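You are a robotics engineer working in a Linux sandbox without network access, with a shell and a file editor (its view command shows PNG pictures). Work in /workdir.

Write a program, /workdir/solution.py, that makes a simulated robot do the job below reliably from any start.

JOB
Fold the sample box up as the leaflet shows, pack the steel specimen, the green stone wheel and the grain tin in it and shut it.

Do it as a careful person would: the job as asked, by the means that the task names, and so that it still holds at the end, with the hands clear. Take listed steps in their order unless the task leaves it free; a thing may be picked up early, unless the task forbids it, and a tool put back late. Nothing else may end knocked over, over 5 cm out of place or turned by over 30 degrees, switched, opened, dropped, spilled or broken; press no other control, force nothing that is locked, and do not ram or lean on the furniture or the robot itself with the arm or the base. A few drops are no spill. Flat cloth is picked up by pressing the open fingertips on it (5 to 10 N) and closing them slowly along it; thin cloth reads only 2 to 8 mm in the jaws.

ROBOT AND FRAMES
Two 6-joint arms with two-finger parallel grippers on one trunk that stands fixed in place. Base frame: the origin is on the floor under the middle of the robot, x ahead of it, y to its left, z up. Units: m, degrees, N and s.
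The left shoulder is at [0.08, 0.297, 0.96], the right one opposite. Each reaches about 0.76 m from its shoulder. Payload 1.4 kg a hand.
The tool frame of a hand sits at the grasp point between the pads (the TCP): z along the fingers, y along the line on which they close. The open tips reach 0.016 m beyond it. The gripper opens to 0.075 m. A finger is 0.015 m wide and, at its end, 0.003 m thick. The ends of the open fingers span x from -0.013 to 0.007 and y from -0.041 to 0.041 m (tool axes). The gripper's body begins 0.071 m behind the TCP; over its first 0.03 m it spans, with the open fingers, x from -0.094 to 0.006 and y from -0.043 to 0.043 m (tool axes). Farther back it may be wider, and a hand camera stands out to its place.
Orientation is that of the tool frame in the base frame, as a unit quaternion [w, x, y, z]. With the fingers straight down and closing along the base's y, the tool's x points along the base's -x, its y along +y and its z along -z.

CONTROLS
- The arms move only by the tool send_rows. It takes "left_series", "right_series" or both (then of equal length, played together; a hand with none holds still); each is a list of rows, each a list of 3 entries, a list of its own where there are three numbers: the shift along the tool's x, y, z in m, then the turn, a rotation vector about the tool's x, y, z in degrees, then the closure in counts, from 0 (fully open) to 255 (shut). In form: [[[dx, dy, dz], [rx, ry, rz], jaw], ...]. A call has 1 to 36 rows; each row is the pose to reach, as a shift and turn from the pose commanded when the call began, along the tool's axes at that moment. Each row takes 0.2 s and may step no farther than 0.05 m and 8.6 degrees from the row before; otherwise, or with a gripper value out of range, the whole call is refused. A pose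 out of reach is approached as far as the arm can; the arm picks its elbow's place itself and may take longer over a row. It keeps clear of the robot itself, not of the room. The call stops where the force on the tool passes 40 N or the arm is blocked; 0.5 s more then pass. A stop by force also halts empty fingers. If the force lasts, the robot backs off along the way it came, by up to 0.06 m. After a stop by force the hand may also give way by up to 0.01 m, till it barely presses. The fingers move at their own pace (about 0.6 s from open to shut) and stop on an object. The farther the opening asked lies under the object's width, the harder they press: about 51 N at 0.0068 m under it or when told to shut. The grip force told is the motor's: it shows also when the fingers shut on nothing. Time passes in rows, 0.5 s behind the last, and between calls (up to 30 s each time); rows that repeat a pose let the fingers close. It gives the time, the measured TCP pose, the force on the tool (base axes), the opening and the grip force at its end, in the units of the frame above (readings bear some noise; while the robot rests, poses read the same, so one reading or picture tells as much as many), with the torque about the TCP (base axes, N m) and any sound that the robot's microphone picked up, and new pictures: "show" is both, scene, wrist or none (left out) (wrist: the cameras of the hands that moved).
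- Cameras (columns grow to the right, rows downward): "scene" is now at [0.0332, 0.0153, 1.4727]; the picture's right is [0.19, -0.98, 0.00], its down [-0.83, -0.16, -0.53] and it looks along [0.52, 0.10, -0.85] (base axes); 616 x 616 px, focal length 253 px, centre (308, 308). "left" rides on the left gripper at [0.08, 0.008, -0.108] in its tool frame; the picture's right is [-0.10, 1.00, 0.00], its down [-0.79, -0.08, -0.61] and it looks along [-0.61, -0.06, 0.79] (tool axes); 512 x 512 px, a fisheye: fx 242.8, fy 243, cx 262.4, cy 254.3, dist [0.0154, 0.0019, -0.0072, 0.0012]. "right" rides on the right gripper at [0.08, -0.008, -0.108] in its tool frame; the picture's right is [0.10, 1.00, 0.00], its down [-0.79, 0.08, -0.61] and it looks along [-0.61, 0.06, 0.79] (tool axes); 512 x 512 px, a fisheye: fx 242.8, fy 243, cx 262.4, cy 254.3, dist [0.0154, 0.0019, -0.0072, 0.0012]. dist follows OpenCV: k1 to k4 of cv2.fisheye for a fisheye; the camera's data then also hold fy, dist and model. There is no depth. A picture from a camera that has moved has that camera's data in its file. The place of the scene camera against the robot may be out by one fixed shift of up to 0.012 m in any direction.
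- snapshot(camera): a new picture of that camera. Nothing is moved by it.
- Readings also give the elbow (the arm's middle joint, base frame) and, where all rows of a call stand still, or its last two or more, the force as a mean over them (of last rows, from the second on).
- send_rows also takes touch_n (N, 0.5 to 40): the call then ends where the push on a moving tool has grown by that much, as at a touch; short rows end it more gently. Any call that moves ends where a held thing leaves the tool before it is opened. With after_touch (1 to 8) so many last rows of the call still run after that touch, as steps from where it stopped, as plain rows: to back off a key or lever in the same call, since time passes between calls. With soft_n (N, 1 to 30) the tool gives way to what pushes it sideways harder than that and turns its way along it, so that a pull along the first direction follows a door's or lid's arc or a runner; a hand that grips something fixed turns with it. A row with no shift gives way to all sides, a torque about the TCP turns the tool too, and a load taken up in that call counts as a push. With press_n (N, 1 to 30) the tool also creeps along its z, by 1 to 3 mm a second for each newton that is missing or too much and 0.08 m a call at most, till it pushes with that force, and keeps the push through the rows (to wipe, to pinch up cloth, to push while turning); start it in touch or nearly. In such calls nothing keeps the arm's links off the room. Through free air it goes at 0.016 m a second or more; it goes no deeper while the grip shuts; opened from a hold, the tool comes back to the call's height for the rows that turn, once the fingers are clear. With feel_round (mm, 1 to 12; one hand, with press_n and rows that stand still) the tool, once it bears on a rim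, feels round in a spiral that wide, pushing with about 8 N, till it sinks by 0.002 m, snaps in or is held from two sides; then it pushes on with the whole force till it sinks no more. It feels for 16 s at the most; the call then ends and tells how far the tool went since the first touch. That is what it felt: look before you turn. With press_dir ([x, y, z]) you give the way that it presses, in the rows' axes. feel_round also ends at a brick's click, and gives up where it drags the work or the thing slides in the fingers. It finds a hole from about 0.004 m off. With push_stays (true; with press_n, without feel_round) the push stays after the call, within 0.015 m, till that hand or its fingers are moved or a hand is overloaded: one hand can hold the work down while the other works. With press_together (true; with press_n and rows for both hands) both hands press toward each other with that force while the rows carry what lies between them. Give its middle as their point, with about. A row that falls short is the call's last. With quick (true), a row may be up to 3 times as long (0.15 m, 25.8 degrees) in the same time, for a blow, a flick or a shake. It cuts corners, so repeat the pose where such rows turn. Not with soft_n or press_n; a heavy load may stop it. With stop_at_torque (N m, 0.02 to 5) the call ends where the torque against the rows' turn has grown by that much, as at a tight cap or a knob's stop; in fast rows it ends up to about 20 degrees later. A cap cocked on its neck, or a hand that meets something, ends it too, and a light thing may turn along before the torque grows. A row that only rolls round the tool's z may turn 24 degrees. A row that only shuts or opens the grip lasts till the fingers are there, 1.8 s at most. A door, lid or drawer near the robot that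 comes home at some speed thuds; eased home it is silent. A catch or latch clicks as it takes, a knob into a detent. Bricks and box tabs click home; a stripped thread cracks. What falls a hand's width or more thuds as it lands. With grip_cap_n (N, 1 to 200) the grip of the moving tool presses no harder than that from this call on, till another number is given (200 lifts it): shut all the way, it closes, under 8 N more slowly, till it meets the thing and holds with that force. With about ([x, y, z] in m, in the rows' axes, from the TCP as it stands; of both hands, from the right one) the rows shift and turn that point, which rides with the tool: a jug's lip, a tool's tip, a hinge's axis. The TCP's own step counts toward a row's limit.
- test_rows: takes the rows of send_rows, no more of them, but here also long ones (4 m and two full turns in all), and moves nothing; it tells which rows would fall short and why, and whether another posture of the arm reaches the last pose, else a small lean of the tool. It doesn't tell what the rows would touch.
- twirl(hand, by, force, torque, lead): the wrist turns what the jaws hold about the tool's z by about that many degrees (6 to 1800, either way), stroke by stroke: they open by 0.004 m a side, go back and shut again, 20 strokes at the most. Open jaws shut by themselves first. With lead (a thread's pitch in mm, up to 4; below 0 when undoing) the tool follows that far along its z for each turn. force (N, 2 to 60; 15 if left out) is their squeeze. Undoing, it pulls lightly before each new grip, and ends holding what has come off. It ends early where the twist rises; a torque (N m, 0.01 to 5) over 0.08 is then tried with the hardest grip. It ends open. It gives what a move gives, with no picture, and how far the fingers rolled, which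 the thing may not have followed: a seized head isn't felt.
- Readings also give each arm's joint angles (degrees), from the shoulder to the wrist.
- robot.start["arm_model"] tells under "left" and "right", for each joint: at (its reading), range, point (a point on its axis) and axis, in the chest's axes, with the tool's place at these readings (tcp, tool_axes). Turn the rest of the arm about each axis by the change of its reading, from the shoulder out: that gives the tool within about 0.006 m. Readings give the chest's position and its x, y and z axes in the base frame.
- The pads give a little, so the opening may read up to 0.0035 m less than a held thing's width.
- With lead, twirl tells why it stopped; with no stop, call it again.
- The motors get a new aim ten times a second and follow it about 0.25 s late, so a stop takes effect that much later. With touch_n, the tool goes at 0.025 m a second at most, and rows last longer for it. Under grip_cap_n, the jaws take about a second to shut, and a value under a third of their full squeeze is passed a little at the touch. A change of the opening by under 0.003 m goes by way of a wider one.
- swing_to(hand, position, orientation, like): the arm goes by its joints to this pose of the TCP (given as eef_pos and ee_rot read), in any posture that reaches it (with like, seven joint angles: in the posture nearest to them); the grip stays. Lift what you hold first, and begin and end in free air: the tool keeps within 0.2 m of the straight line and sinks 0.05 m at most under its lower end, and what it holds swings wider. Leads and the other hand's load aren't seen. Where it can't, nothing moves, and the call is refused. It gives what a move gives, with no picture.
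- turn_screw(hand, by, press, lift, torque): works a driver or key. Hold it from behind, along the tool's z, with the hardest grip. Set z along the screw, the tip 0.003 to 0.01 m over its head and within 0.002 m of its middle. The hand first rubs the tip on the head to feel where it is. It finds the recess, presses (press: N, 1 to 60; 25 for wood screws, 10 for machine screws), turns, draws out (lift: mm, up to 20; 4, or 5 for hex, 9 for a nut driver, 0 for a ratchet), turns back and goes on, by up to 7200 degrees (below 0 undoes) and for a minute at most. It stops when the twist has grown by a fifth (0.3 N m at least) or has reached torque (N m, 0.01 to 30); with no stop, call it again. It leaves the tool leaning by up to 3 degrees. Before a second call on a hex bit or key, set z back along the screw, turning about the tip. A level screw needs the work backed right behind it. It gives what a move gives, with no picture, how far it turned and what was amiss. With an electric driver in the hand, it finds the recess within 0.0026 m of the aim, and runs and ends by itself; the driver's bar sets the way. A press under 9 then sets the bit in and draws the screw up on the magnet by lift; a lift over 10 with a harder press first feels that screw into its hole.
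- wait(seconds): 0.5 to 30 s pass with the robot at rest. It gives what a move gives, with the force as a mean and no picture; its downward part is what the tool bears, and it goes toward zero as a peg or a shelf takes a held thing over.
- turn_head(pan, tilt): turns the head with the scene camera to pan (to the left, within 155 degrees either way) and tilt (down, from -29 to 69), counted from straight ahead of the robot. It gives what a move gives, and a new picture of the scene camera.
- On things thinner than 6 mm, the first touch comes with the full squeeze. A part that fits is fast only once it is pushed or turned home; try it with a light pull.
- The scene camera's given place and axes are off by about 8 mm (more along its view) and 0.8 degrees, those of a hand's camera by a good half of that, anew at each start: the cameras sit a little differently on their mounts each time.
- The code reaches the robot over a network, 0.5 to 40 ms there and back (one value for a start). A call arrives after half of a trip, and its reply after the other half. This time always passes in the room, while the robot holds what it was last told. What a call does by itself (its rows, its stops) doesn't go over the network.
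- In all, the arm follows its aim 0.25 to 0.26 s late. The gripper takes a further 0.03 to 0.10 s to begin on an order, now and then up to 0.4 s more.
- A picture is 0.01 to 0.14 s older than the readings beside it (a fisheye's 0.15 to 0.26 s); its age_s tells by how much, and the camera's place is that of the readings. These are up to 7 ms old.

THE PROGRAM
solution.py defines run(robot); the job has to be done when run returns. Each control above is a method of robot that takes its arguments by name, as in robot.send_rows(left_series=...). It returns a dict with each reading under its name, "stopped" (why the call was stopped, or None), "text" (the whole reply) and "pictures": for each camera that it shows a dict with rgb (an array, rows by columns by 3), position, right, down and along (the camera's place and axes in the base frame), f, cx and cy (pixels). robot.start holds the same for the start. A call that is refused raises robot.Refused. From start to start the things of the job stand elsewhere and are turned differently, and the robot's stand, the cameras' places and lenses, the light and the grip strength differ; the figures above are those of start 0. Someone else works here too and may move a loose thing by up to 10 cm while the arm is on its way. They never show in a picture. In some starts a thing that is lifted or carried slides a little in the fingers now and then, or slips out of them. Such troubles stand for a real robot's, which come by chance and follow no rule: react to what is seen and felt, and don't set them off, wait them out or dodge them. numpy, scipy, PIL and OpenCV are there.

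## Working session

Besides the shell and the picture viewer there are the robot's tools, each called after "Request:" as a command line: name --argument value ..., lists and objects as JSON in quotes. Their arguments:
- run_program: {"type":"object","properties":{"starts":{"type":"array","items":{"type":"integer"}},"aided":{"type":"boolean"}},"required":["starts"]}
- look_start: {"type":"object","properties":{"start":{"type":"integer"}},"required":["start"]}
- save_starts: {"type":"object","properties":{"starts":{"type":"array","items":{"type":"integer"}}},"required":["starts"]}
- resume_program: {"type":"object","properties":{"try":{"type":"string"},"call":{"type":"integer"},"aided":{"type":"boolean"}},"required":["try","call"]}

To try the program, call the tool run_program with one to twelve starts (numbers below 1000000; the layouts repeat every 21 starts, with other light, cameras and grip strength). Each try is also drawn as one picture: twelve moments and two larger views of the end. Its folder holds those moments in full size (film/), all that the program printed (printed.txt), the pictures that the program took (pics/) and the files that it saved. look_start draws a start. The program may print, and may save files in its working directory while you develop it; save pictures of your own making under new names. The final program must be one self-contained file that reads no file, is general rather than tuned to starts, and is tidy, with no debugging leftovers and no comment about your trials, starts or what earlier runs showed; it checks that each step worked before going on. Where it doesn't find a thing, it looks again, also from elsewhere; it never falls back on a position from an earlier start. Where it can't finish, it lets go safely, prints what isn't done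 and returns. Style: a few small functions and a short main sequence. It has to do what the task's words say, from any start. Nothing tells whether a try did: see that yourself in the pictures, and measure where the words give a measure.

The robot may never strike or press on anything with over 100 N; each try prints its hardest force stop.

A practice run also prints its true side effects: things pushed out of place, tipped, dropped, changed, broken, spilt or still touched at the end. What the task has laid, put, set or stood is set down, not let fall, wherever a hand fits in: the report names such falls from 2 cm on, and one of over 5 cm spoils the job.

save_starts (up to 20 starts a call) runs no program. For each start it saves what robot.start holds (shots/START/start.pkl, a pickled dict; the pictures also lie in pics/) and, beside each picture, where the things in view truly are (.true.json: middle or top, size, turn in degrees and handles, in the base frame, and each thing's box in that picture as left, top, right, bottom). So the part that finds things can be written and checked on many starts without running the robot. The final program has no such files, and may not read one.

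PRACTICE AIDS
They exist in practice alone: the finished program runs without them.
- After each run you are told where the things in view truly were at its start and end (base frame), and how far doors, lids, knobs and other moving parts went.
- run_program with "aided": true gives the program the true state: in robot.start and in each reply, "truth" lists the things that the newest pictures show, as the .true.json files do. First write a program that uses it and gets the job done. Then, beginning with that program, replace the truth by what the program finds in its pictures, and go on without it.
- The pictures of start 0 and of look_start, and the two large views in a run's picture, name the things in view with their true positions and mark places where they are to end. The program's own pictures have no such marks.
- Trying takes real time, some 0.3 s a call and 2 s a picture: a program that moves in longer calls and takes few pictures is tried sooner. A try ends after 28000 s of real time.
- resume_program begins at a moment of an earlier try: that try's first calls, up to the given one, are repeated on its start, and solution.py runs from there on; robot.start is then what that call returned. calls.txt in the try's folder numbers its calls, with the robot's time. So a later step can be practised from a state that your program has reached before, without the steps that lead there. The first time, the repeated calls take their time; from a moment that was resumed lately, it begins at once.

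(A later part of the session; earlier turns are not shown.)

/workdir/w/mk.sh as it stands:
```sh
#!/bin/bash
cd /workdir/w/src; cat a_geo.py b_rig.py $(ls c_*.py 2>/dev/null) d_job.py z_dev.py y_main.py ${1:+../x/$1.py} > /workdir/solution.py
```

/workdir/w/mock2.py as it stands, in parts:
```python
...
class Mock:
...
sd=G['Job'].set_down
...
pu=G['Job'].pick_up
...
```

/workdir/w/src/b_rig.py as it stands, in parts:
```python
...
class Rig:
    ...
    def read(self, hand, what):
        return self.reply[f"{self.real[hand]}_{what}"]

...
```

```bash
cd /workdir/w; sed -n 360,702p src/d_job.py
```

```text
        return self.press(FRONT, T @ shift(-CORNER[0], -CORNER[1]), (0, push, lift), CORNER)

    def lift_edge(self, angles, push=5.0):
        """Presses a corner of the finger against the inner wall's cut edge and takes that through some angles."""
        rig, blade, edge, tip = self.rig, self.blade, -0.171, CORNER

        def raised(angle):
            c, s, spring = np.cos(np.radians(angle)), np.sin(np.radians(angle)), min(1.2, angle / 10)
            return blade(edge + 0.091 * (1 - c), floor + 0.091 * s, 12, push * c + spring * s, spring * c - push * s, 1)

        rig.go(FRONT, blade(edge - 0.01, 0.012, 12, cock=1), blade(edge - 0.009, 0, 12, 0, -3, 1), step=0.02)
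        floor = place(inv(self.box) @ rig.pose(FRONT), CORNER)[2]
        rig.go(FRONT, blade(edge, floor, 12, 3, -3.5, 1), blade(edge, floor, 12, push + 1.5, -3.5, 1), step=0.008)
        self.note("push", FRONT, tip)
        rig.go(FRONT, *map(raised, angles), step=0.012)
        self.note("top", FRONT, tip)
        last = min(angles[-1], 14)
        rig.go(FRONT, *map(raised, np.linspace(angles[-1], last, 4)), blade(edge - 0.015, 0.0016 * last, 12, cock=1), step=0.012)
        self.note("off", FRONT, tip)

    def bend_up(self):
        """A small lift leaves the inner wall just off the table, so that the finger catches it for a big one."""
        self.lift_edge([6])
        self.lift_edge([6, 12, 18, 24, 30, 36])
        self.rig.go(FRONT, self.blade(-0.196, 0.025, 50), rest=1)
        self.loosen(0.003, 1)
        self.look(FRONT, {"front wall": 4, "wall top": 2, "inner wall": 2})
        return panel("far tab", self.folds)[2, 3] > 0.009

    def take_handle(self):
        """Gets a finger under the flat inner wall, and pinches it."""
        rig, blade, edge, tip = self.rig, self.blade, -0.171, CORNER
        hold, = self.hold_pose(BACK, [place(self.box, (0, 0.05, CARD))], self.box @ [finger(0, -0.06, 0.04, 15), finger(0, -0.12, 0.03, 55)])
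        rig.travel({BACK: shift(z=0.05) @ hold, FRONT: blade(edge - 0.025, 0.05, 12, cock=1)}, {BACK: 0, FRONT: SPAN})
        rig.go(BACK, hold, pushing(BACK, hold, -14 * Z), step=0.02)
        self.loosen(0.002, 0.5)
        self.look(FRONT)
        if not any(self.bend_up() for _ in range(5)):
            raise Trouble("the inner wall does not come up")
        rig.go(FRONT, blade(edge - 0.012, 0.01, 50), blade(edge - 0.01, 0.002, 50, 0, -1.5), step=0.01)
        floor = place(inv(self.box) @ rig.pose(FRONT), CORNER)[2]
        self.note("down", FRONT, tip)
        rig.go(FRONT, blade(edge - 0.008, floor + 0.001, 50), blade(edge + 0.018, floor + 0.002, 54, 0.5), step=0.007)
        self.note("under", FRONT, tip)
        self.folds.update({"front wall": 1, "wall top": 8, "inner wall": 26})
        self.handle = panel("inner wall", self.folds) @ pinch(-0.012, 0.018, -8, 1)
        rig.go(FRONT, self.box @ shift(z=-0.002) @ self.handle @ shift(y=SPAN / 2 - 0.003), step=0.012)
        self.note("in", FRONT, tip)
        rig.go(FRONT, self.box @ self.handle, jaw=0, step=0.013, rest=1)
        rig.go(FRONT, pushing(FRONT, self.box @ self.handle, -15 * Z), rest=1)
        self.note("press", FRONT)
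        rig.go(FRONT, self.holding(self.box), rest=1)
        self.note("pinch", FRONT)
        if rig.read(FRONT, "width") < 0.001:
            raise Trouble("the inner wall is not in the fingers")
        self.handle = planar(inv(self.box) @ rig.pose(FRONT) @ inv(self.handle)) @ self.handle
        rig.go(BACK, hold, shift(z=0.08) @ hold)
        self.note("free", FRONT)

    # ------------------------------------------------------------ folding

    def at(self, name, grip, angle=None):
        """Pose of a hand that grips a panel which is folded to an angle, in the box frame."""
        return panel(name, self.folds if angle is None else {**self.folds, name: angle}) @ grip

    def scoop(self, name, grip, first, deeper=0.0):
        """Open jaws round a panel, turned so that their closing folds it to a first angle."""
        T, tips = self.at(name, grip, first), (0, 0, TIP)
        return shift(*(place(self.at(name, shift(y=-deeper) @ grip), tips) - place(T, tips))) @ T

    def check_pinch(self, hand, name):
        self.note("pinch", hand)
        if self.rig.read(hand, "width") < 0.001:
            raise Trouble(f"the {name} is not in the fingers")

    def crease(self, name, grip, utmost, loose=(), down=1.5):
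        """Turns a pinched panel far over, holds it there so that it stays up, and lets it go."""
        rig, rest_angle = self.rig, 0.565 * utmost
        def way(start, end, count):
            return [self.box @ self.at(name, grip, angle) for angle in np.linspace(start, end, count + 1)[1:]]
        over = way(self.folds[name], utmost, 6)
        rig.go(BACK, *(pushing(BACK, T, -force * Z) for T, force in zip(over, [1.5] * 5 + [down])), turn=8)
        self.note("stop", BACK)
        rig.wait(5)
        self.note("held", BACK)
        rig.go(BACK, *way(utmost, rest_angle, 4), turn=8)
        self.folds[name] = rest_angle
        rig.go(BACK, rig.aim(BACK), rig.aim(BACK), rig.aim(BACK) @ shift(z=-0.05), jaw=0.025)
        self.note("free", BACK)
        self.follow()
        self.folds.update(loose)
        self.look_held(dict.fromkeys([name, *loose], 9))

    def raise_panel(self, name, grip, lift, hang, sag):
        """Lifts the box so that the back hand can pinch a panel that lies flat, and folds that up.
        While the front hand is lifted by one transform, the box hangs at another, its creases sagging."""
        rig, first, flat = self.rig, 56, dict(self.folds)
        end_poses = [(self.handle, self.at(name, grip, a), a <= 140) for a in (90, 120, 140, 152)]
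        end_poses += [(None, self.at(name, grip, 85) @ shift(z=-0.05))]
        self.folds.update(sag)
        scoop = self.scoop(name, grip, first, 0.013)
        far_off = hang @ scoop @ shift(z=-0.05)
        begin = self.station([(lift @ self.handle, T) for T in (far_off, hang @ scoop, hang @ self.at(name, grip, first))])
        end = self.station(end_poses, begin)
        rig.travel({BACK: shift(z=0.06) @ begin @ far_off}, {BACK: 0.07})
        self.carry(begin, begin @ far_off, begin @ lift @ self.handle)
        self.box = begin @ hang
        self.loosen(0.005, 2, 0.006, 2)
        self.look(BACK, dict.fromkeys(sag, 3))
        scoop = self.box @ self.scoop(name, grip, first, 0.013)
        rig.go(BACK, scoop @ shift(z=-0.04), scoop, step=0.02)
        self.note("gape", BACK)
        rig.go(BACK, self.box @ self.at(name, grip, first), jaw=0, step=0.007, rest=1)
        self.check_pinch(BACK, name)
        hung, goal = self.box, end @ planar(inv(begin @ hang) @ self.box)
        self.folds = flat
        shares = (0.33, 0.67, 1)
        rig.move({FRONT: [*(between(begin @ lift, end, s) @ self.handle for s in shares[:-1]), self.holding(end)],
                  BACK: [between(hung, goal, s) @ self.at(name, grip, first + (75 - first) * s) for s in shares]})
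        self.lies_at(goal)
        self.note("down", BACK)
        self.folds[name] = 75

    def fold_side(self, name):
        s = 1 if name.startswith("far") else -1
        lift = shift(y=0.29) @ spin("x", -10) @ shift(y=-0.29)
        sag = {"back wall": 4, "lid": 4, "front wall": 10, "wall top": 5, "inner wall": 17}
        grip = pinch(0.022 * s, 0.03, 26 * s, -s)
        self.raise_panel(name, grip, lift, shift(z=0.04) @ spin("x", -13), sag)
        self.crease(name, grip, 155, {name.replace("side", end + " ear"): -14 for end in ("front", "back")}, 9)

    def flatten_front(self):
        """Holds the inner wall lower and harder, so that the wall's top lies flat under the ears."""
        hinge = FLAT["inner wall"]
        self.handle, self.weight = hinge @ spin("x", -10) @ inv(hinge) @ self.handle, 14
        self.folds.update({"front wall": 0.1, "wall top": 2, "inner wall": 23})
        self.rig.go(FRONT, self.holding(self.box), rest=1)
        self.note("flat", FRONT)

    def fold_ear(self, name):
        rig = self.rig
        up = 1 if name in ("far front ear", "near back ear") else -1
        slant, first = {"far front ear": (90, 30), "near front ear": (96, 10),
                        "far back ear": (85, 10), "near back ear": (85, 10)}[name]
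        front = "front" in name
        grip = pinch(up * (-0.002 if front else 0.006), 0.033 if front else 0.035, up * slant, 1 if front else -1)
        utmost = 143 if front else 152
        above = self.scoop(name, grip, first) @ shift(z=-0.04)
        goal = self.station([(self.handle, self.at(name, grip, a)) for a in (first, 50, 100, utmost)]
                            + [(self.handle, T) for T in (above, self.at(name, grip, 85) @ shift(z=-0.04))])
        rig.go(BACK, shift(z=0.02) @ rig.aim(BACK))
        self.carry(goal, shift(z=0.015) @ goal @ above)
        rig.go(BACK, goal @ above, jaw=0.045)
        self.look_held({name: 6, SHEET[name][0]: 3})
        rig.go(BACK, self.box @ self.scoop(name, grip, first), step=0.02)
        self.note("gape", BACK)
        rig.go(BACK, self.box @ self.at(name, grip, first), jaw=0, step=0.008, rest=2)
        self.check_pinch(BACK, name)
        rig.go(BACK, *(shift(z=0.008) @ self.box @ self.at(name, grip, a) for a in (first, 40)), turn=5)
        self.note("over", BACK)
        self.folds[name] = 40
        self.crease(name, grip, utmost)

    def wall(self, angles):
        """Frame of the inner wall for angles of the three front creases."""
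        return panel("inner wall", dict(zip(("front wall", "wall top", "inner wall"), angles)))

    def raise_front(self):
        """While the back hand presses on the base, the front hand stands the front wall up."""
        rig = self.rig
        grip = inv(self.wall((0, 2, 23))) @ self.handle
        up = [(0, 2, 21), (20, 3, 17), (38, 4, 15), (56, 4, 15)]
        busy = [self.wall(a) @ grip for a in up[3:]] + [finger(0, y, z) for y, z in ((-0.06, 0.03),)] + [finger(0, y, z, 54) for y, z in ((-0.115, 0.065), (-0.05, 0.06))]
        goal = self.station([(T, finger(0, 0.025, CARD, 30, -40, 210)) for T in busy] + [(self.handle, finger(0, 0.04, -0.02, 45, -40, 210), False)]
                            + [(finger(0, WALL, z), None) for z in (0.005, 0.07)])
        rig.go(BACK, shift(z=0.02) @ rig.aim(BACK))
        before, self.box = self.box, goal
        hold, = self.hold_pose(BACK, [place(goal, (0, 0.025, CARD))], goal @ busy)
        self.box = before
        self.carry(goal, shift(z=0.07) @ hold)
        self.look_held({})
        hold = self.box @ inv(goal) @ hold
        rig.go(BACK, shift(z=0.06) @ hold, jaw=0)
        rig.go(BACK, hold, pushing(BACK, hold, -14 * Z), step=0.02)
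        self.hold = hold
        self.note("hold", BACK)
        def lifted(angles, force):
            return self.press(FRONT, self.wall(angles) @ grip, force * panel("front wall", {"front wall": angles[0]})[:3, 2])
        for a, f in zip(up, (0, 2.2, 2.8, 3.4)):
            rig.go(FRONT, lifted(a, f), turn=8)
            self.note("up", FRONT)
        rig.wait(3)
        rig.go(FRONT, lifted((44, 2, 14), 1.5), lifted((31, 1, 14), 0))
        self.note("back", FRONT)
        rig.go(FRONT, rig.aim(FRONT), rig.aim(FRONT), rig.aim(FRONT) @ shift(z=-0.045), jaw=0.025)
        self.note("free", FRONT)
        self.folds.update({"front wall": 30, "wall top": 1, "inner wall": 14})

    def rolling(self, angles, reach, lean, opening):
        """The hand with its upper fingertip so far out on the inner wall."""
        return finger(*place(self.wall(angles), (0, reach, -CARD / 2)), lean) @ shift(y=-opening / 2)

    def roll(self, *steps):
        for angles, reach, lean, opening, push, down in steps:
            opening /= 1000
            T = self.rolling(angles, reach / 1000, lean, opening)
            self.rig.go(FRONT, self.press(FRONT, T, (0, push, -down), (0, opening / 2, TIP)), jaw=opening, step=0.012, turn=5, rest=1)
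            self.note("roll", FRONT, (0, opening / 2, TIP))

    def roll_over(self):
        rig = self.rig
        rig.go(FRONT, self.box @ shift(z=0.02) @ self.rolling((32, 1, 14), 0.035, 76, 0.025) @ shift(z=-0.05), rest=1)
        self.loosen(0.002, 1)
        self.look(FRONT, {"front wall": 5, "wall top": 2, "inner wall": 6})
        F, I = self.folds["front wall"], self.folds["inner wall"]
        rig.go(FRONT, self.box @ self.rolling((F, 1, I), 0.011, 76, 0.02) @ shift(z=-0.04), jaw=0.02)
        self.roll(((F, 1, I), 11, 76, 20, 0, 0), ((52, 4, I + 2), 11, 76, 30, 2.3, -0.7), ((72, 4, I + 3), 11, 76, 40, 3.3, 0.2),
                  ((90, 6, I + 4), 11, 72, 46, 4.4, 1.5), ((90, 22, I + 9), 11, 64, 46, 7, 7), ((90, 45, I + 10), 11, 54, 43, 4, 11),
                  ((90, 68, I + 10), 11, 45, 42, 1, 13), ((90, 92, I + 10), 12, 36, 42, 0, 13))
        rig.wait(1.5)
        self.note("wait", FRONT, (0, 0.021, TIP))
        self.roll(((90, 95, 37), 26, 24, 35, 0, 9), ((90, 95, 50), 35, 10, 31, 0, 10), ((90, 95, 60), 44, 0, 30, 0, 10))

    def on_wall(self, z, opening, down=0):
        return self.press(FRONT, finger(0, WALL + max(opening - 0.008, 0) / 2, z), -down * Z)

    def take_wall(self):
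        """Pinches the double front wall, which is the box's handle from now on."""
        rig = self.rig
        self.handle, self.weight = finger(0, WALL, 0.022), 6
        rig.go(FRONT, self.box @ self.handle, rest=1)
        rig.go(FRONT, self.box @ self.handle, jaw=0, rest=3)
        self.note("wall", FRONT)
        if not 0.006 < rig.read(FRONT, "width") < 0.011:
            raise Trouble("the front wall is not in the fingers")
        self.handle = shift(z=place(inv(self.box) @ rig.pose(FRONT), (0, 0, TIP))[2] - 0.022) @ self.handle
        self.follow()

    def seat(self):
        """Squeezes the inner wall home at its foot; then fingers that slide down it draw its tabs into their slots."""
        rig, clicks = self.rig, self.rig.clicks
        rig.go(FRONT, self.on_wall(0.006, 0.03, 8), self.on_wall(0.006, 0.03, 2), rest=1)
        self.note("deep", FRONT)
        for opening in (0.02, 0.015, 0.01):
            rig.go(FRONT, self.on_wall(0.007, opening), jaw=opening, rest=2)
            self.note("shut", FRONT)
        if rig.read(FRONT, "width") > 0.013:
            raise Trouble("the inner wall does not go home")
        self.folds.update(TRAY)
        for squeeze in (6, 9, 12):
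            rig.go(FRONT, rig.aim(FRONT), self.on_wall(0.03, 0), jaw=0.025)
            rig.go(FRONT, rig.aim(FRONT), jaw=0, grip_cap_n=squeeze, rest=2)
            rig.go(FRONT, self.on_wall(0.022, 0, 1.3 * squeeze), self.on_wall(0.014, 0, 2 * squeeze), step=0.012, rest=2)
            self.note("slide", FRONT)
            rig.go(FRONT, self.on_wall(0.014, 0))
            if rig.clicks >= clicks + 2:
                break
        else:
            raise Trouble("the tabs do not click home")
        rig.go(FRONT, self.on_wall(0.022, 0), jaw=0.025, grip_cap_n=200)
        self.take_wall()
        rig.go(BACK, self.hold, shift(z=0.1) @ self.hold)

    def fold_lid_part(self, name):
        grip = {"far wing": pinch(0.022, 0.018, 30, -1), "near wing": pinch(-0.022, 0.018, -30, 1),
                "flap": pinch(-0.025, 0.022, 10, -1)}[name]
        self.raise_panel(name, grip, tipped(14), tipped(14), {"back wall": -5.5, "lid": -3})
        self.crease(name, grip, 114 if name == "flap" else 155)

    def on_lid(self, back, lid, reach, lean):
        """The back hand's fingertips on the outside of the lid."""
        return finger(*place(panel("lid", {"back wall": back, "lid": lid}), (0, reach, -0.004)), lean, 270)

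    def push_lid(self, back, lid, reach, lean, force):
        normal = panel("lid", {"back wall": back, "lid": lid})[:3, 2]
        return self.press(BACK, self.on_lid(back, lid, reach, lean), normal * force)

    def raise_back(self):
        """Creases the back wall upright, and leaves the tray at a place where it can be packed and shut."""
        rig, under = self.rig, finger(0, 0.2, 0.02, 68, 270)
        inside = [finger(x, y, z, 12, 0) for x, y in SLOTS.values() for z in (0.005, 0.005 + LIFT)]
        goal = self.station([(tipped(16) @ self.handle, shift(y=y) @ under) for y in (0, 0.07)]
                            + [(self.handle, self.on_lid(*p)) for p in RISE]
                            + [(T, self.on_lid(*FALL[-1])) for T in TUCK] + [(None, self.on_lid(*HOME))]
                            + [(T, None) for T in inside] + [(None, T) for T in inside])
        self.carry(goal, goal @ shift(0, 0.08, 0.07) @ under, goal @ tipped(16) @ self.handle)
        rig.go(BACK, self.box @ shift(y=0.08) @ under, self.box @ under, jaw=0)
        self.note("under", BACK)
        rig.move({FRONT: [self.holding(self.box)], BACK: [self.push_lid(*RISE[0], 1.5)]}, step=0.012, turn=4)
        self.note("down", BACK)
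        rig.go(BACK, *(self.push_lid(*p, 1.5) for p in RISE[1:]), rest=1)
        self.note("rise", BACK)
        rig.wait(3)
        rig.go(BACK, *(self.push_lid(*p, 0) for p in RISE[:0:-1]), self.box @ shift(y=0.1) @ self.on_lid(*RISE[1]))
        self.note("left", BACK)
        self.follow()
        self.folds.update({"back wall": 38, "lid": 1})
        rig.go(FRONT, self.box @ self.handle, jaw=0.03, rest=2)
        rig.go(FRONT, self.box @ shift(z=0.07) @ self.handle, jaw=SPAN, rest=1)
        self.fly(BACK, PARKED[BACK])
        self.look(FRONT, {"back wall": 8, "lid": 4})

    def on_flap(self, folds, force):
        """Command for the front hand's fingertips to push the flap toward the lid's hinge."""
        T = finger(*place(panel("flap", {**self.folds, **folds}), (0, 0.026, -0.003)), 68)
        return self.press(FRONT, T, force * np.array([0, 0.98, -0.2]))

    def shut(self):
        rig = self.rig
        self.fly(BACK, PARKED[BACK])
        self.hover(FRONT, finger(0, WALL - 0.03, 0.1, 20), {"back wall": 8, "lid": 8}, SPAN)
        behind = self.box @ shift(y=0.1) @ self.on_lid(*RISE[1])
        rig.travel({FRONT: self.box @ shift(z=0.03) @ STEADY}, {FRONT: 0})
        self.fly(BACK, behind, 0)
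        rig.move({FRONT: [self.box @ STEADY, self.press(FRONT, STEADY, -8 * Z)], BACK: [behind, behind]})
        self.note("steady", FRONT)
        rig.go(BACK, *(self.push_lid(*p, 1.5) for p in RISE[1:]), rest=1)
        self.note("rise", BACK)
        for p in FALL[:2]:
            rig.go(BACK, self.push_lid(*p, 1.7), rest=1)
            self.note("fall", BACK)
        rig.go(FRONT, self.box @ shift(z=0.005) @ STEADY, self.box @ shift(y=-0.03, z=0.01) @ STEADY, self.box @ TUCK[0], step=0.02)
        rig.go(BACK, self.push_lid(*FALL[2], 1.5), rest=1)
        self.note("fall", BACK)
        self.folds.update({"back wall": 88, "lid": 66, "far back ear": 90, "near back ear": 90})
        self.look(FRONT, {"back wall": 3, "lid": 6, "flap": 4})
        rest = self.folds["flap"]
        rig.go(FRONT, shift(z=0.003) @ self.on_flap({"flap": rest - 15}, 0), *(self.on_flap({"flap": a}, f) for a, f in ((rest, 0), (85, 2), (105, 4.3))), step=0.012, rest=1)
        self.note("tuck", FRONT)
        rig.move({FRONT: [self.on_flap({"back wall": 88, "lid": 78, "flap": 103}, 4.3)], BACK: [self.push_lid(88, 80, 0.105, 34, 2.5)]}, step=0.008, rest=1)
        self.note("in", FRONT)
        rig.go(FRONT, self.box @ shift(y=-0.04, z=0.005) @ TUCK[2])
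        self.note("off", FRONT)
        rig.go(BACK, self.push_lid(*HOME, 8), step=0.012, rest=2)
        self.note("home", BACK)
        rig.wait(4)
        rig.go(BACK, self.push_lid(*HOME, 0.1), self.box @ shift(z=0.09) @ self.on_lid(*HOME), step=0.012)
        rig.picture("scene")
        self.note("left", BACK)
        rig.wait(10)
        rig.picture("scene")
        self.note("later", BACK)
```

```bash
cd /workdir/w; cat src/c_see.py src/c_zfind.py src/c_ztrack.py; cat mock2.py t.sh h.sh ed.py
```

```text
# ---------------------------------------------------------------- pictures

class View:
    """A picture, with the pose of its camera (x right, y down, z along the view)."""

    def __init__(self, shot):
        self.shot, self.pose = shot, np.eye(4)
        self.pose[:3] = np.c_[shot["right"], shot["down"], shot["along"], shot["position"]]
        self.rgb = cv2.GaussianBlur(shot["rgb"].astype(np.float32), (0, 0), 0.7)
        r, g, b = np.moveaxis(self.rgb, -1, 0) + 4
        self.card = np.clip(np.minimum(((r - b) / (r + b) - 0.06) / 0.08, (r / g - 0.95) / 0.08), 0, 1)
        self.card *= np.clip((r - 40) / 20, 0, 1)
        self.clear = (1 - self.card) * np.clip((g - 45) / 20, 0, 1)
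        self.shade = np.log(r)

    def project(self, points):
        """Pixels of points that are given in the camera's frame."""
        s = self.shot
        radius = np.hypot(points[..., 0], points[..., 1]) + 1e-9
        angle = np.arctan2(radius, points[..., 2])
        if s.get("model") == "fisheye":
            spread = angle * np.polyval([*s["dist"][::-1], 1], np.minimum(angle, 1.4) ** 2)
        else:
            spread = np.tan(np.minimum(angle, 1.4))
        return points[..., :2] * (spread / radius)[..., None] * (s["f"], s.get("fy", s["f"])) + (s["cx"], s["cy"])

    def sample(self, image, pixels):
        return cv2.remap(image, pixels.astype(np.float32), None, cv2.INTER_LINEAR)

    def at(self, image, points):
        """An image's values at points of the room; zero outside the picture."""
        return self.sample(image, self.project(apply(inv(self.pose), np.atleast_2d(points))).reshape(-1, points.shape[-2], 2)).reshape(points.shape[:-1]) \
            if points.ndim > 2 else np.concatenate([self.at(image, points[None, i:i + 30000])[0] for i in range(0, len(points), 30000)])


def outline_points(spacing=0.005):
    """Points along the outline of every panel: its number, place, outward normal, and whether on a hinge."""
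    found = []
    for number, name in enumerate(PANELS):
        ring = np.array([(u, v, 0) for u, v in SHEET[name][3]]) / 1000
        for a, b in zip(ring, np.roll(ring, -1, 0)):
            count = int(norm(b - a) / spacing + 0.3)
            found += [(number, a + (b - a) * (i + 0.5) / count, np.cross(b - a, Z) / norm(b - a)) for i in range(count)]
    return [np.array(column) for column in zip(*found)]


def first_hit(frames, points):
    """For rays from the origin through points: at what multiple of the point they first meet a panel."""
    nearest = np.full(len(points), np.inf)
    for name, F in zip(PANELS, frames):
        along = place(F) @ F[:3, 2] / (points @ F[:3, 2] + 1e-12)
        local = (points * along[:, None] - place(F)) @ F[:3, :2] * 1000
        ring = np.array(SHEET[name][3], float)
        sides, to_point = np.roll(ring, -1, 0) - ring, local[:, None] - ring
        inside = (sides[:, 0] * to_point[..., 1] >= sides[:, 1] * to_point[..., 0]).all(1)
        nearest = np.where(inside & (along > 0), np.minimum(nearest, along), nearest)
    return nearest


RIM_PANEL, RIM_POINT, RIM_NORMAL = outline_points()


def rim_points(folds, outside=0.0):
    return apply(all_panels(folds)[RIM_PANEL], (RIM_POINT + outside * RIM_NORMAL)[:, None])[:, 0]


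def visible_edges(view, frames, hands):
    """The outline points that can be seen, for panel frames and the hands' balls in the camera's
    frame: their panels, places on these, pixels, normals in the picture, and which lie against card."""
    F = frames[RIM_PANEL]
    middle, out, face = (F[:, :3, :3] @ RIM_POINT[..., None])[..., 0] + place(F), \
        (F[:, :3, :3] @ RIM_NORMAL[..., None])[..., 0], F[:, :3, 2]
    across = np.cross(np.cross(out, face), middle)
    across *= np.sign((across * out).sum(1))[:, None] / norm(across, axis=1)[:, None]
    lip = np.sign((across * face).sum(1))[:, None] * CARD / 2
    points, reach = middle + lip * face, norm(middle, axis=1)
    pixels = view.project(points)
    tangent = view.project(points + 1e-4 * np.cross(out, face)) - pixels
    normal = tangent[:, ::-1] * (1, -1) / (norm(tangent, axis=1)[:, None] + 1e-12)
    normal *= np.sign((normal * (view.project(points + 1e-4 * across) - pixels)).sum(1))[:, None]
    beyond = np.minimum(*(first_hit(frames, points + across * (k * reach[:, None])) for k in (0.006, 0.02)))
    centres, radii = hands
    ahead = np.clip(points @ centres.T / reach[:, None] ** 2, 0, 1)
    seen = (norm(ahead[..., None] * points[:, None] - centres, axis=-1) > radii).all(1)
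    seen &= (first_hit(frames, middle) > 1 - 0.004 / reach) & (beyond > 1 + 0.008 / reach)
    seen &= (points[:, 2] > 0.42 * reach) & (abs(pixels - len(view.rgb) / 2) < len(view.rgb) / 2 - 6).all(1)
    return RIM_PANEL[seen], (RIM_POINT + lip * Z)[seen], pixels[seen], normal[seen], np.isfinite(beyond[seen])


def edge_profiles(view, pixels, normal, on_card, steps):
    """How much the picture looks like the expected edge, at steps along the normals."""
    line = pixels[:, None] + steps[:, None] * normal[:, None]
    def at(image, *offsets):
        return np.mean([view.sample(image, line + offset * normal[:, None]) for offset in offsets], 0)
    inner = at(view.card, -1, -2.5)
    outer = inner * (1 - at(view.card, 1, 2)) * np.clip(2 * at(view.clear, 2.5, 4.5), 0, 1)
    step = np.clip((abs(at(view.shade, 1) - at(view.shade, -1)) - 0.03) / 0.12, 0, 1)
    profiles = np.where(on_card[:, None], 0.6 * step * inner * at(view.card, 3, 5), outer)
    return profiles ** 2


def fit(view, scene, mean, covariance, hands):
    """Adjusts parameters so that the model's edges meet the picture's. scene(parameters) gives the
    panels' frames in the camera's frame. Returns them, their covariance, and the share of each
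    panel's edges that was found."""
    rng, state, prior = np.random.default_rng(0), mean.copy(), inv(covariance)
    for reach, starts in ((48, 40), (14, 8), (6, 1), (4, 1)):
        frames = scene(state)
        panels, points, pixels, normal, on_card = visible_edges(view, frames, hands)
        if len(points) < 12:
            return mean, covariance, np.zeros((2, len(PANELS)))
        nudged = scene(state + 1e-5 * np.eye(len(state)))[:, panels]
        moved = view.project((nudged[..., :3, :3] @ points[..., None])[..., 0] + place(nudged))
        J = ((moved - pixels) * normal).sum(-1).T / 1e-5
        steps = np.arange(-reach, reach + 0.1, 1.0 if reach > 10 else 0.5)
        profiles = edge_profiles(view, pixels, normal, on_card, steps)
        guesses = rng.multivariate_normal(0 * mean, covariance * (reach / 48) ** 2, starts)
        guesses[0] = 0
        for width in np.geomspace(reach / 3, 1.2, 8):
            near = profiles * np.exp(-0.5 * ((steps - (guesses @ J.T)[..., None]) / width) ** 2)
            mass = near.sum(-1) * (steps[1] - steps[0])
            weight = mass / (mass + 0.4) / (3 + width) ** 2
            target = near @ steps / (near.sum(-1) + 1e-9)
            information = prior + J.T * weight[:, None] @ J
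            guesses = np.linalg.solve(information, ((weight * target) @ J + prior @ (mean - state))[..., None])[..., 0]
        off = state + guesses - mean
        best = np.argmax((mass / (mass + 0.4)).sum(1) - ((off @ prior) * off).sum(1))
        state = state + guesses[best]
    inner, outer = (pixels + (J @ guesses[best] + offset)[:, None] * normal for offset in (-3, 3))
    found = mass[best] > 0.2
    missed = (view.sample(view.clear, inner[None])[0] > 0.5) | (~on_card & (view.sample(view.card, outer[None])[0] > 0.5))
    return state, inv(information[best]), [np.bincount(panels, which, len(PANELS)) for which in (found, missed & ~found)]


def apex(view, guess):
    """Pixel of the dark fingertip near a guess."""
    patch = cv2.resize(cv2.getRectSubPix(view.rgb.max(-1), (61, 61), tuple(map(float, guess))), None, fx=4, fy=4)
    dark = (patch <= np.percentile(patch, (3, 55)).mean()).astype(np.uint8)
    _, labels, stats, _ = cv2.connectedComponentsWithStats(cv2.morphologyEx(dark, cv2.MORPH_OPEN, np.ones((7, 7))))
    rows, columns = np.nonzero(labels == 1 + np.argmax(np.r_[stats[1:, 4], 0]))
    return guess + (np.array([columns[rows < rows[0] + 8].mean(), rows[0]]) - 121.5) / 4 if len(rows) else guess + 99


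def mount_error(view, tool):
    """How far a hand camera sits off its given place, told by the open fingertips; None if unclear."""
    tips = apply(inv(view.pose) @ tool, [(0.005, -0.04, TIP), (0.005, 0.04, TIP)])
    seen = np.array([apex(view, guess) for guess in view.project(tips)])
    found = least_squares(lambda error: (view.project(tips - error / 1000) - seen).ravel(), np.zeros(3))
    return found.x / 1000 if abs(found.fun).max() < 1.2 and norm(found.x) < 20 else None


# ---------------------------------------------------------------- finding things

STEEL, WHEEL, TIN = "steel specimen", "green stone wheel", "grain tin"
SIZES = {STEEL: (0.055, 0.02, 0.02), WHEEL: (0.05, 0.05, 0.018), TIN: (0.048, 0.048, 0.019)}
MIDDLE = np.array([0.42, 0.0])        # of the stretch of table that the arms can reach


def ramp(value, low, high):
    return np.clip((value - low) / (high - low), 0, 1)


def grid(middle, reach, step):
    axes = [m + np.arange(-(r // s), r // s + 1) * s for m, r, s in zip(middle, reach, step)]
    return np.stack(np.meshgrid(*axes, indexing="ij"), -1)


def colours(view, around):
    """How much each pixel looks like the table, card and so on, judged against the table round a place."""
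    image = np.log(view.rgb + 6)
    spots = grid((*around, TABLE), (0.2, 0.3, 0), (0.01, 0.01, 1)).reshape(-1, 3)
    samples = np.stack([view.at(channel, spots) for channel in np.moveaxis(image, -1, 0)], -1)
    green = samples[(samples[:, 1] > samples[:, 0] + 0.08) & (samples[:, 1] > 3.9)]
    red, light, blue = np.moveaxis(image - (np.median(green, 0) if len(green) else 0), -1, 0)
    red, blue, lit = red - light, blue - light, ramp(light, -1.1, -0.8)
    contrast = abs(light - median_filter(light[::2, ::2], 11).repeat(2, 0).repeat(2, 1)[:len(light), :len(light)])
    maps = {"table": lit * ramp(np.hypot(red, blue), 0.17, 0.1) * ramp(light, 0.45, 0.3),
            "card": lit * ramp(red - blue, 0.35, 0.5) * ramp(red, 0.15, 0.3),
            "blue": ramp(blue, 0.2, 0.35) * ramp(blue - red, 0.05, 0.25),
            "green": ramp(red + blue, -0.08, -0.2) * ramp(red, 0, -0.06)}
    maps["ground"] = np.maximum(maps["table"], maps["card"])
    maps["dull"] = 1 - np.max([maps["table"] * ramp(contrast, 0.25, 0.12), maps["card"], maps["blue"], maps["green"]], 0)
    maps["grey"], maps["pale"] = maps["dull"] * lit, maps["dull"] * ramp(light, -0.2, 0.05)
    return maps


def search(score, guesses, step):
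    """The pose on the table that scores best, starting from a grid of (x, y, yaw), and its score."""
    rng, guesses = np.random.default_rng(0), guesses.reshape(-1, 3)
    for spread in np.geomspace(1, 0.05, 6):
        scores = np.concatenate([score(on_table(*part.T)) for part in np.array_split(guesses, len(guesses) // 2000 + 1)])
        best = guesses[np.argsort(-scores)[:40]]
        guesses = np.r_[best, np.repeat(best, 15, 0) + rng.normal(0, spread / 2, (15 * len(best), 3)) * step]
    return on_table(*best[0]), scores.max()


def find_box(view, folds, around, reach, yaw=0, turn=180):
    """Pose at which the box covers card and no bare table."""
    maps = colours(view, around)
    evidence, step = maps["card"] - maps["table"], (0.016, 0.016, 8)
    inside, outside = rim_points(folds, -0.004)[::3], rim_points(folds, 0.008)[::3]
    eye = place(inv(on_table(*around, yaw)) @ view.pose)
    free = np.isinf(first_hit(shift(*-eye) @ all_panels(folds), outside - eye))
    points = np.r_[inside[free], inside[~free][::3], outside[free]]
    signs = np.where(np.arange(len(points)) < len(points) - free.sum(), 1, -1)
    return search(lambda poses: (view.at(evidence, apply(poses, points)) * signs).mean(-1),
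                  grid((*around, yaw), (*reach, turn), step), step)


def contour(name):
    """Points round the foot of one of the goods, and their outward normals."""
    length, width, _ = SIZES[name]
    if name != STEEL:
        normals = place(spin("z", np.arange(0, 360, 30)), X)
        return normals * width / 2, normals
    half = [((x, width / 2, 0), Y) for x in (-0.021, -0.007, 0.007, 0.021)] + [((length / 2, y, 0), X) for y in (-0.005, 0, 0.005)]
    return np.swapaxes(np.r_[half, np.negative(half)], 0, 1)


def find_good(view, name, around, reach):
    """Likeliest pose of one of the goods, and how well it fits there."""
    maps, (points, normals), height = colours(view, around), contour(name), SIZES[name][2]

    def share(key, poses, *sets):
        return view.at(maps[key], apply(poses, np.concatenate(sets, -2))).mean(-1)

    def score(poses):
        hidden = (place(inv(poses), place(view.pose)) @ normals.T < 0)[..., None]
        silhouette, top = points + hidden * height * Z, points + height * Z
        beside = share("ground", poses, silhouette + 0.002 * normals, silhouette + 0.007 * normals)
        if name == STEEL:
            return beside * share("dull", poses, silhouette - 0.0015 * normals) * share("grey", poses, top - 0.005 * normals)
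        if name == TIN:
            return beside * share("blue", poses, top - 0.002 * normals, top - 0.007 * normals)
        return share("pale", poses, top - 0.012 * normals, top - 0.016 * normals) * share("green", poses, top - 0.003 * normals, top - 0.007 * normals)

    step = (0.006, 0.006, 20)
    guesses = grid((*around, 0), (*reach, 80 * (name == STEEL)), step).reshape(-1, 3)
    middle = np.c_[guesses[:, :2], np.full(len(guesses), TABLE + height)]
    likely = view.at(cv2.blur(maps[{STEEL: "grey", WHEEL: "pale", TIN: "blue"}[name]], (5, 5)), middle) > 0.2
    return search(score, guesses[likely], step) if likely.any() else (None, 0)


def find_leaflet(view, maps):
    """Frame at the middle of the leaflet's foot, with x toward its back."""
    def edges(inset):
        foot = [(0, y, inset) for y in np.linspace(-0.19, 0.19, 15)]
        return apply(spin("y", 22), foot + [(0, s * (0.21 - inset), z) for s in (-1, 1) for z in np.arange(0.01, 0.1, 0.02)])

    step = (0.012, 0.02, 6)
    return search(lambda poses: view.at(maps["pale"], apply(poses, np.r_[edges(0.004), edges(0.012)])).mean(-1)
                  * view.at(maps["ground"], apply(poses, np.r_[edges(-0.004), edges(-0.012)])).mean(-1),
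                  grid((0.65, 0, 0), (0.25, 0.4, 30), step), step)


def table_limits(view, maps):
    """x of the table's near edge, as far as it shows, and y of its two ends."""
    spots = grid((0.35, 0, TABLE), (0.25, 0.8, 0), (0.005, 0.005, 1))[:, :, 0]
    rows = view.at(maps["ground"], spots)[:, abs(spots[0, :, 1]) < 0.4].mean(1) > 0.5
    columns = view.at(maps["table"], spots)[rows].mean(0) > 0.25
    columns = cv2.morphologyEx(columns.astype(np.uint8), cv2.MORPH_OPEN, np.ones((25, 1))).ravel() > 0
    return spots[np.argmax(rows), 0, 0], spots[0, columns, 1].min(initial=0), spots[0, columns, 1].max(initial=0)


class Room:
    """The table's limits, the leaflet, and the goods that lie about."""

    def __init__(self, view):
        maps = colours(view, MIDDLE)
        self.edge, self.right, self.left = table_limits(view, maps)
        self.leaflet, found = find_leaflet(view, maps)
        log("room", self.edge, self.right, self.left, place(self.leaflet), yaw_of(self.leaflet), found)
        self.goods = {}

    def to_leaflet(self, points):
        x, y, z = np.moveaxis(apply(inv(self.leaflet), points), -1, 0)
        return np.max([0.33 * z - 0.94 * x, abs(y) - 0.215, z - 0.27], 0)

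    def to_things(self, points, but=None):
        gaps = [np.maximum(norm((points - place(pose))[..., :2], axis=-1) - 0.028, points[..., 2] - TABLE - 0.012)
                for name, pose in self.goods.items() if name != but]
        return np.min([self.to_leaflet(points), *gaps], 0)

    def to_brink(self, points):
        return np.min([points[..., 0] - self.edge, points[..., 1] - self.right, self.left - points[..., 1]], 0)


class Tracker:
    """Keeps the box's pose and folds, and the errors of the arms, up to date from the hand cameras."""

    def __init__(self, rig):
        self.rig, self.box, self.folds = rig, None, dict.fromkeys(CREASES, 0.0)
        self.scene_error = np.eye(4)
        self.errors = np.zeros((2, 6))
        self.mounts = {hand: [] for hand in OTHER}
        self.doubt = np.diag(np.r_[[2.5] * 12, 0.02, 0.02, 1e-4, 1e-3, 1e-3, 0.04] ** 2)

    def loosen(self, slide, yaw, lift=0.0, tilt=0.0):
        """Allows for the box having moved by about so much."""
        spread = np.r_[slide, slide, lift, np.radians([tilt, tilt, yaw])]
        self.doubt[12:, 12:] += np.diag(spread ** 2)

    def lies_at(self, box, slide=0.005, yaw=2):
        """Notes that the box lies on the table at about this pose."""
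        self.box = shift(z=TABLE) @ planar(box)
        self.doubt[14:17] = self.doubt[:, 14:17] = 0
        self.loosen(slide, yaw, 0.0007, 0.2)

    def view(self, camera):
        """A new picture, its camera's pose corrected for the errors that are known."""
        rig, view = self.rig, View(self.rig.picture(camera))
        if camera == "scene":
            view.pose = self.scene_error @ view.pose
            return view
        error = mount_error(view, rig.reading(camera)) if rig.read(camera, "width") > SPAN - 0.001 else None
        if error is not None:
            self.mounts[camera].append(error)
        error = np.median(self.mounts[camera] or [np.zeros(3)], 0)
        view.pose = rig.pose(camera) @ inv(rig.reading(camera)) @ view.pose @ shift(*error)
        return view

    def look(self, hand, loose=None, moved=False):
        """Takes a picture with a hand and tells whether the model fits it. Loose tells by about how many
        degrees creases may be off; a box that may have been moved is searched for if it does not fit."""
        view = self.view(hand)
        if self.adjust(hand, view, loose or {}):
            return True
        if moved:
            box, found = find_box(view, self.folds, place(self.box)[:2], (0.12, 0.12), yaw_of(self.box), 32)
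            log("refind", place(inv(self.box) @ box), yaw_of(inv(self.box) @ box), found)
            if found > 0.25:
                self.lies_at(box, 0.008, 2)
                return self.adjust(hand, view, loose or {})
        return False

    def adjust(self, hand, view, loose):
        rig, arm = self.rig, list(OTHER).index(hand)
        mount, q = inv(rig.pose(hand)) @ view.pose, joints(hand, rig.reading(hand))[0]
        folds = np.array([self.folds[name] for name in CREASES])

        def camera(p):
            return links(hand, q + p[..., 6 * arm:6 * arm + 6] + p[..., 18:24])[-1] @ mount

        def scene(p):
            box = self.box @ twist(p[..., 12:15], p[..., 15:18])
            return (inv(camera(p)) @ box)[..., None, :, :] @ all_panels(dict(zip(CREASES, p[..., 24:].T)))

        mean = np.r_[self.errors.ravel(), np.zeros(12), folds]
        spread = [0.3] * 6 + [loose.get(name, 2.0 if self.folds[name] else 0.2) for name in CREASES]
        own, other = (balls(h, rig.pose(h), rig.read(h, "width")) for h in (hand, OTHER[hand]))
        hands = (apply(inv(view.pose), np.r_[own[0][:12], own[0][15:25], other[0]]),
                 np.r_[own[1][:12], own[1][15:25], other[1]])
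        p, covariance, (found, missed) = fit(view, scene, mean, block_diag(self.doubt, np.diag(spread) ** 2), hands)
        self.debug(hand, view, scene, mean, p, hands, found, missed)
        if found.sum() < 25 or found.sum() < 2.5 * missed.sum():
            return False
        self.errors, self.doubt = p[:12].reshape(2, 6), covariance[:18, :18]
        rig.errors = dict(zip(OTHER, self.errors))
        rig.errors[hand] = rig.errors[hand] + p[18:24]
        self.box = self.box @ twist(p[12:15], p[15:18])
        self.folds = {name: angle if self.folds[name] or name in loose else 0.0
                      for name, angle in zip(CREASES, p[24:])}
        return True
"""offline dry run: perfect arms"""
import sys,pickle,runpy,os,numpy as np
sys.path.insert(0,'/workdir/w')
from truth import truth
os.chdir('/tmp'); S=runpy.run_path('/workdir/solution.py'); globals().update({k:S[k] for k in 'twist Rotation slack Room norm place inv turn_of joints'.split()})
class Mock:
    real=False
    class Refused(Exception): pass
    def __init__(s,n):
        s.start=pickle.load(open(f'/workdir/shots/{n}/start.pkl','rb')); s.start['truth']=list(truth(n).values())
        q=lambda h:s.start[h+'_ee_rot']
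        s.T={h:twist(s.start[h+'_eef_pos'],Rotation.from_quat(q(h)[1:]+q(h)[:1]).as_rotvec()) for h in ('left','right')}; s.w={h:0.075 for h in s.T}; s.t=0; s.n=0
    def reply(s):
        r=dict(s.start); r['t']=s.t; s.n+=1
        for h in s.T:
            q=Rotation.from_matrix(s.T[h][:3,:3]).as_quat(); r[h+'_eef_pos']=list(s.T[h][:3,3]); r[h+'_ee_rot']=[q[3],*q[:3]]; r[h+'_width']=max(s.w[h],s.least)
        return r
    def send_rows(s,left_series=None,right_series=None,**k):
        R={h:x for h,x in (('left',left_series),('right',right_series)) if x}; T0=dict(s.T); P={h:[] for h in s.T}
        n=len(next(iter(R.values()))); assert n<=36
        for i in range(n):
            for h in R:
                p,rv,j=R[h][i]; T=T0[h]@twist(p,np.radians(rv)); D=inv(s.T[h])@T; assert norm(place(D))<=0.05 and np.degrees(norm(turn_of(D)))<=8.6
                s.T[h]=T; s.w[h]=0.075*(1-j/255)
            for h in P: P[h].append(s.T[h])
        s.t+=0.2*n+0.5
        for h in R:
            T=np.array(P[h]); m=slack(h,T,None,s.w[h],solid=False); o=slack(h,T,None,s.w[h],other=np.array(P['left' if h=='right' else 'right']),solid=False)
            if m.min()<6: S['log']('  MOCK call',s.n+1,h,'slack',m.min().round(),'row',m.argmin(),'of',n,joints(h,T[m.argmin()])[0].round(),place(T[m.argmin()]))
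            elif o.min()<6: S['log']('  MOCK call',s.n+1,h,'other',o.min().round(),'row',o.argmin(),'of',n)
        return s.reply()
    def wait(s,seconds): s.t+=seconds; return s.reply()
    def turn_head(s,pan,tilt): return s.reply()
    def snapshot(s,camera): return s.reply()
m=Mock(int(sys.argv[1])); G=S['run'].__globals__; TR=G['TRUTH']; np.set_printoptions(precision=2)
def fg(view,name,around,reach):
    j=JOB[0]; t=TR.get(name,dict(centre=[0.55,-0.25,0.75],yaw=30)); g=j.rig.glass
    return (PARK.get(name) if name in PARK else g@G['on_table'](*t['centre'][:2],t['yaw'])@g),0.9
JOB=[];PARK={}; init=G['Job'].__init__
def ini(s,rig): init(s,rig); JOB.append(s)
G['Job'].__init__=ini; G['find_good']=fg
sd=G['Job'].set_down
def sdn(s,hand,name,tool):
    r=sd(s,hand,name,tool); PARK[name]=G['on_table'](*place(tool,(0,0,0.016))[:2],0); return True
G['Job'].set_down=sdn
pu=G['Job'].pick_up
def pun(s,*a):
    Mock.least=0.02; r=pu(s,*a); Mock.least=0.008; return r
G['Job'].pick_up=pun; Mock.least=0.008
S['run'](m)
for l in open('/tmp/out.txt'):
    if len(sys.argv)>2 or ' t=' not in l: print(l.rstrip()[:200])
print('mock time',round(m.t),'calls',m.n)
#!/bin/bash
# t.sh nruns nlines: tails
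date; for d in $(ls -d /workdir/runs/* | tail -${1:-1}); do echo "## $(basename $d) $(grep '====' $d/out.txt | tail -1)"; tail -${2:-3} $d/out.txt | cut -c1-${3:-200}; done
#!/bin/bash
# h.sh run from to [exclude]: section of one log
sed -n "/$2/,/${3:-ZZZ}/p" /workdir/runs/$1/out.txt | grep -v "${4:-^station\|^hold [0-9]}" | sed 's/ y0 z0 t0//; s/ y0 z1 t0//; s/ box(/ b(/' | cut -c1-170
class Ed:
    def __init__(s,p): s.p='/workdir/w/src/'+p; s.s=open(s.p).read()
    def __call__(s,a,b):
        assert s.s.count(a)==1,(s.s.count(a),a)
        s.s=s.s.replace(a,b); open(s.p,'w').write(s.s)
    def method(s,name,new):
        import re
        m=re.search(r'^    def '+name+r'\(.*?(?=^    def |^class |^def |^# -----|^    # -----|\Z)',s.s,re.S|re.M); assert m,name
        s.s=s.s[:m.start()]+(new.strip('\n')+'\n\n' if new.strip() else '')+s.s[m.end():]; open(s.p,'w').write(s.s)
```

```bash
cd /workdir/w; sed -i "s/r=dict(s.start); r\['t'\]=s.t; s.n+=1/r=dict(s.start); r['t']=s.t; s.n+=1; r['heard']='click, click'/" mock2.py; ./mk.sh; time python3 mock2.py 8 | grep -v SOUND | tail -45
```

```text
station [0.35 0.05] -7.0 slack 23.0
hold 30 330 210 slack 16.0
  MOCK call 139 right slack -4.0 row 1 of 10 [  8.  48.  66. -69.  53.  48.] [ 0.29 -0.11  0.77]
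==== roll (call 149)
==== seat (call 164)
==== far wing (call 176)
station [0.35 0.02] 28.0 slack 24.0
station [ 0.46 -0.1 ] 28.0 slack 22.0
==== near wing (call 187)
station [ 0.46 -0.1 ] 21.0 slack 27.0
station [ 0.44 -0.1 ] 21.0 slack 24.0
==== flap (call 198)
station [ 0.44 -0.1 ] 21.0 slack 26.0
station [ 0.44 -0.07] -21.0 slack 22.0
==== back (call 209)
station [ 0.4  -0.04] -0.0 slack 20.0
fly left up 0.0 back 0.0 free 30.0
==== steel specimen (call 219)
transfer steel specimen right lean 12 0 slack 21.0 17.0 to [ 0.39 -0.01  0.74]
fly right up 0.0 back 0.0 free 30.0
good steel 0.90 at (0.510 -0.330) off (119 -191) y67
fly right up 0.03 back 0.0 free 30.0
fly right up 0.0 back 0.0 free 30.0
good steel 0.90 at (0.510 -0.330) off (119 -191) y67
transfer steel specimen right lean 12 0 slack 22.0 17.0 to [ 0.39 -0.01  0.74]
fly left up 0.0 back 0.0 free 30.0
fly right up 0.0 back 0.0 free 30.0
good steel 0.90 at (0.510 -0.330) off (119 -191) y67
fly right up 0.03 back 0.0 free 30.0
fly right up 0.0 back 0.0 free 30.0
good steel 0.90 at (0.510 -0.330) off (119 -191) y67
transfer steel specimen right lean 12 0 slack 22.0 17.0 to [ 0.39 -0.01  0.74]
fly left up 0.0 back 0.0 free 30.0
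fly right up 0.0 back 0.0 free 30.0
good steel 0.90 at (0.510 -0.330) off (119 -191) y67
fly right up 0.03 back 0.0 free 30.0
fly right up 0.0 back 0.0 free 30.0
good steel 0.90 at (0.510 -0.330) off (119 -191) y67
transfer steel specimen right lean 12 0 slack 22.0 17.0 to [ 0.39 -0.01  0.74]
fly left up 0.0 back 0.0 free 30.0
fly right up 0.0 back 0.0 free 30.0
good steel 0.90 at (0.510 -0.330) off (119 -191) y67
fly right up 0.03 back 0.0 free 30.0
TROUBLE the steel specimen is not in the box ['line 993, in pack']
mock time 452 calls 260
real	0m11.453s
user	0m10.987s
sys	0m0.683s
```

```bash
cd /workdir/w; python3 - <<'E'
s=open('mock2.py').read()
s=s.replace("r=sd(s,hand,name,tool); PARK","r=sd(s,hand,name,tool); Mock.least=0.008; PARK").replace("r=pu(s,*a); Mock.least=0.008; return r","r=pu(s,*a); return r")
open('mock2.py','w').write(s)
E
python3 mock2.py 8 | grep -v SOUND | sed -n '/==== steel/,$p' | tail -45
```

```text
==== steel specimen (call 219)
transfer steel specimen right lean 12 0 slack 21.0 17.0 to [ 0.39 -0.01  0.74]
fly right up 0.0 back 0.0 free 30.0
good steel 0.90 at (0.510 -0.330) off (119 -191) y67
fly right up 0.03 back 0.0 free 30.0
==== green stone wheel (call 229)
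transfer green stone wheel right lean 0 0 slack 22.0 21.0 to [ 0.36 -0.06  0.74]
fly right up 0.03 back 0.0 free 30.0
good green 0.90 at (0.420 -0.390) off (-57 -218)
fly right up 0.03 back 0.0 free 30.0
==== grain tin (call 239)
transfer grain tin left lean 12 0 slack 22.0 16.0 to [ 0.42 -0.06  0.74]
fly right up 0.0 back 0.0 free 30.0
fly left up 0.0 back 0.0 free 30.0
good grain 0.90 at (0.362 0.573) off (0 0)
fly left up 0.06 back 0.0 free 28.0
  MOCK call 246 left slack 2.0 row 19 of 23 [-44.  65. -66.  82.   8. -44.] [ 0.42 -0.06  0.89]
==== shut (call 250)
fly left up 0.03 back 0.0 free 20.0
fly right up 0.0 back 0.0 free 30.0
fly left up 0.0 back 0.0 free 29.0
==== end2 (call 271)
mock time 470 calls 272
```

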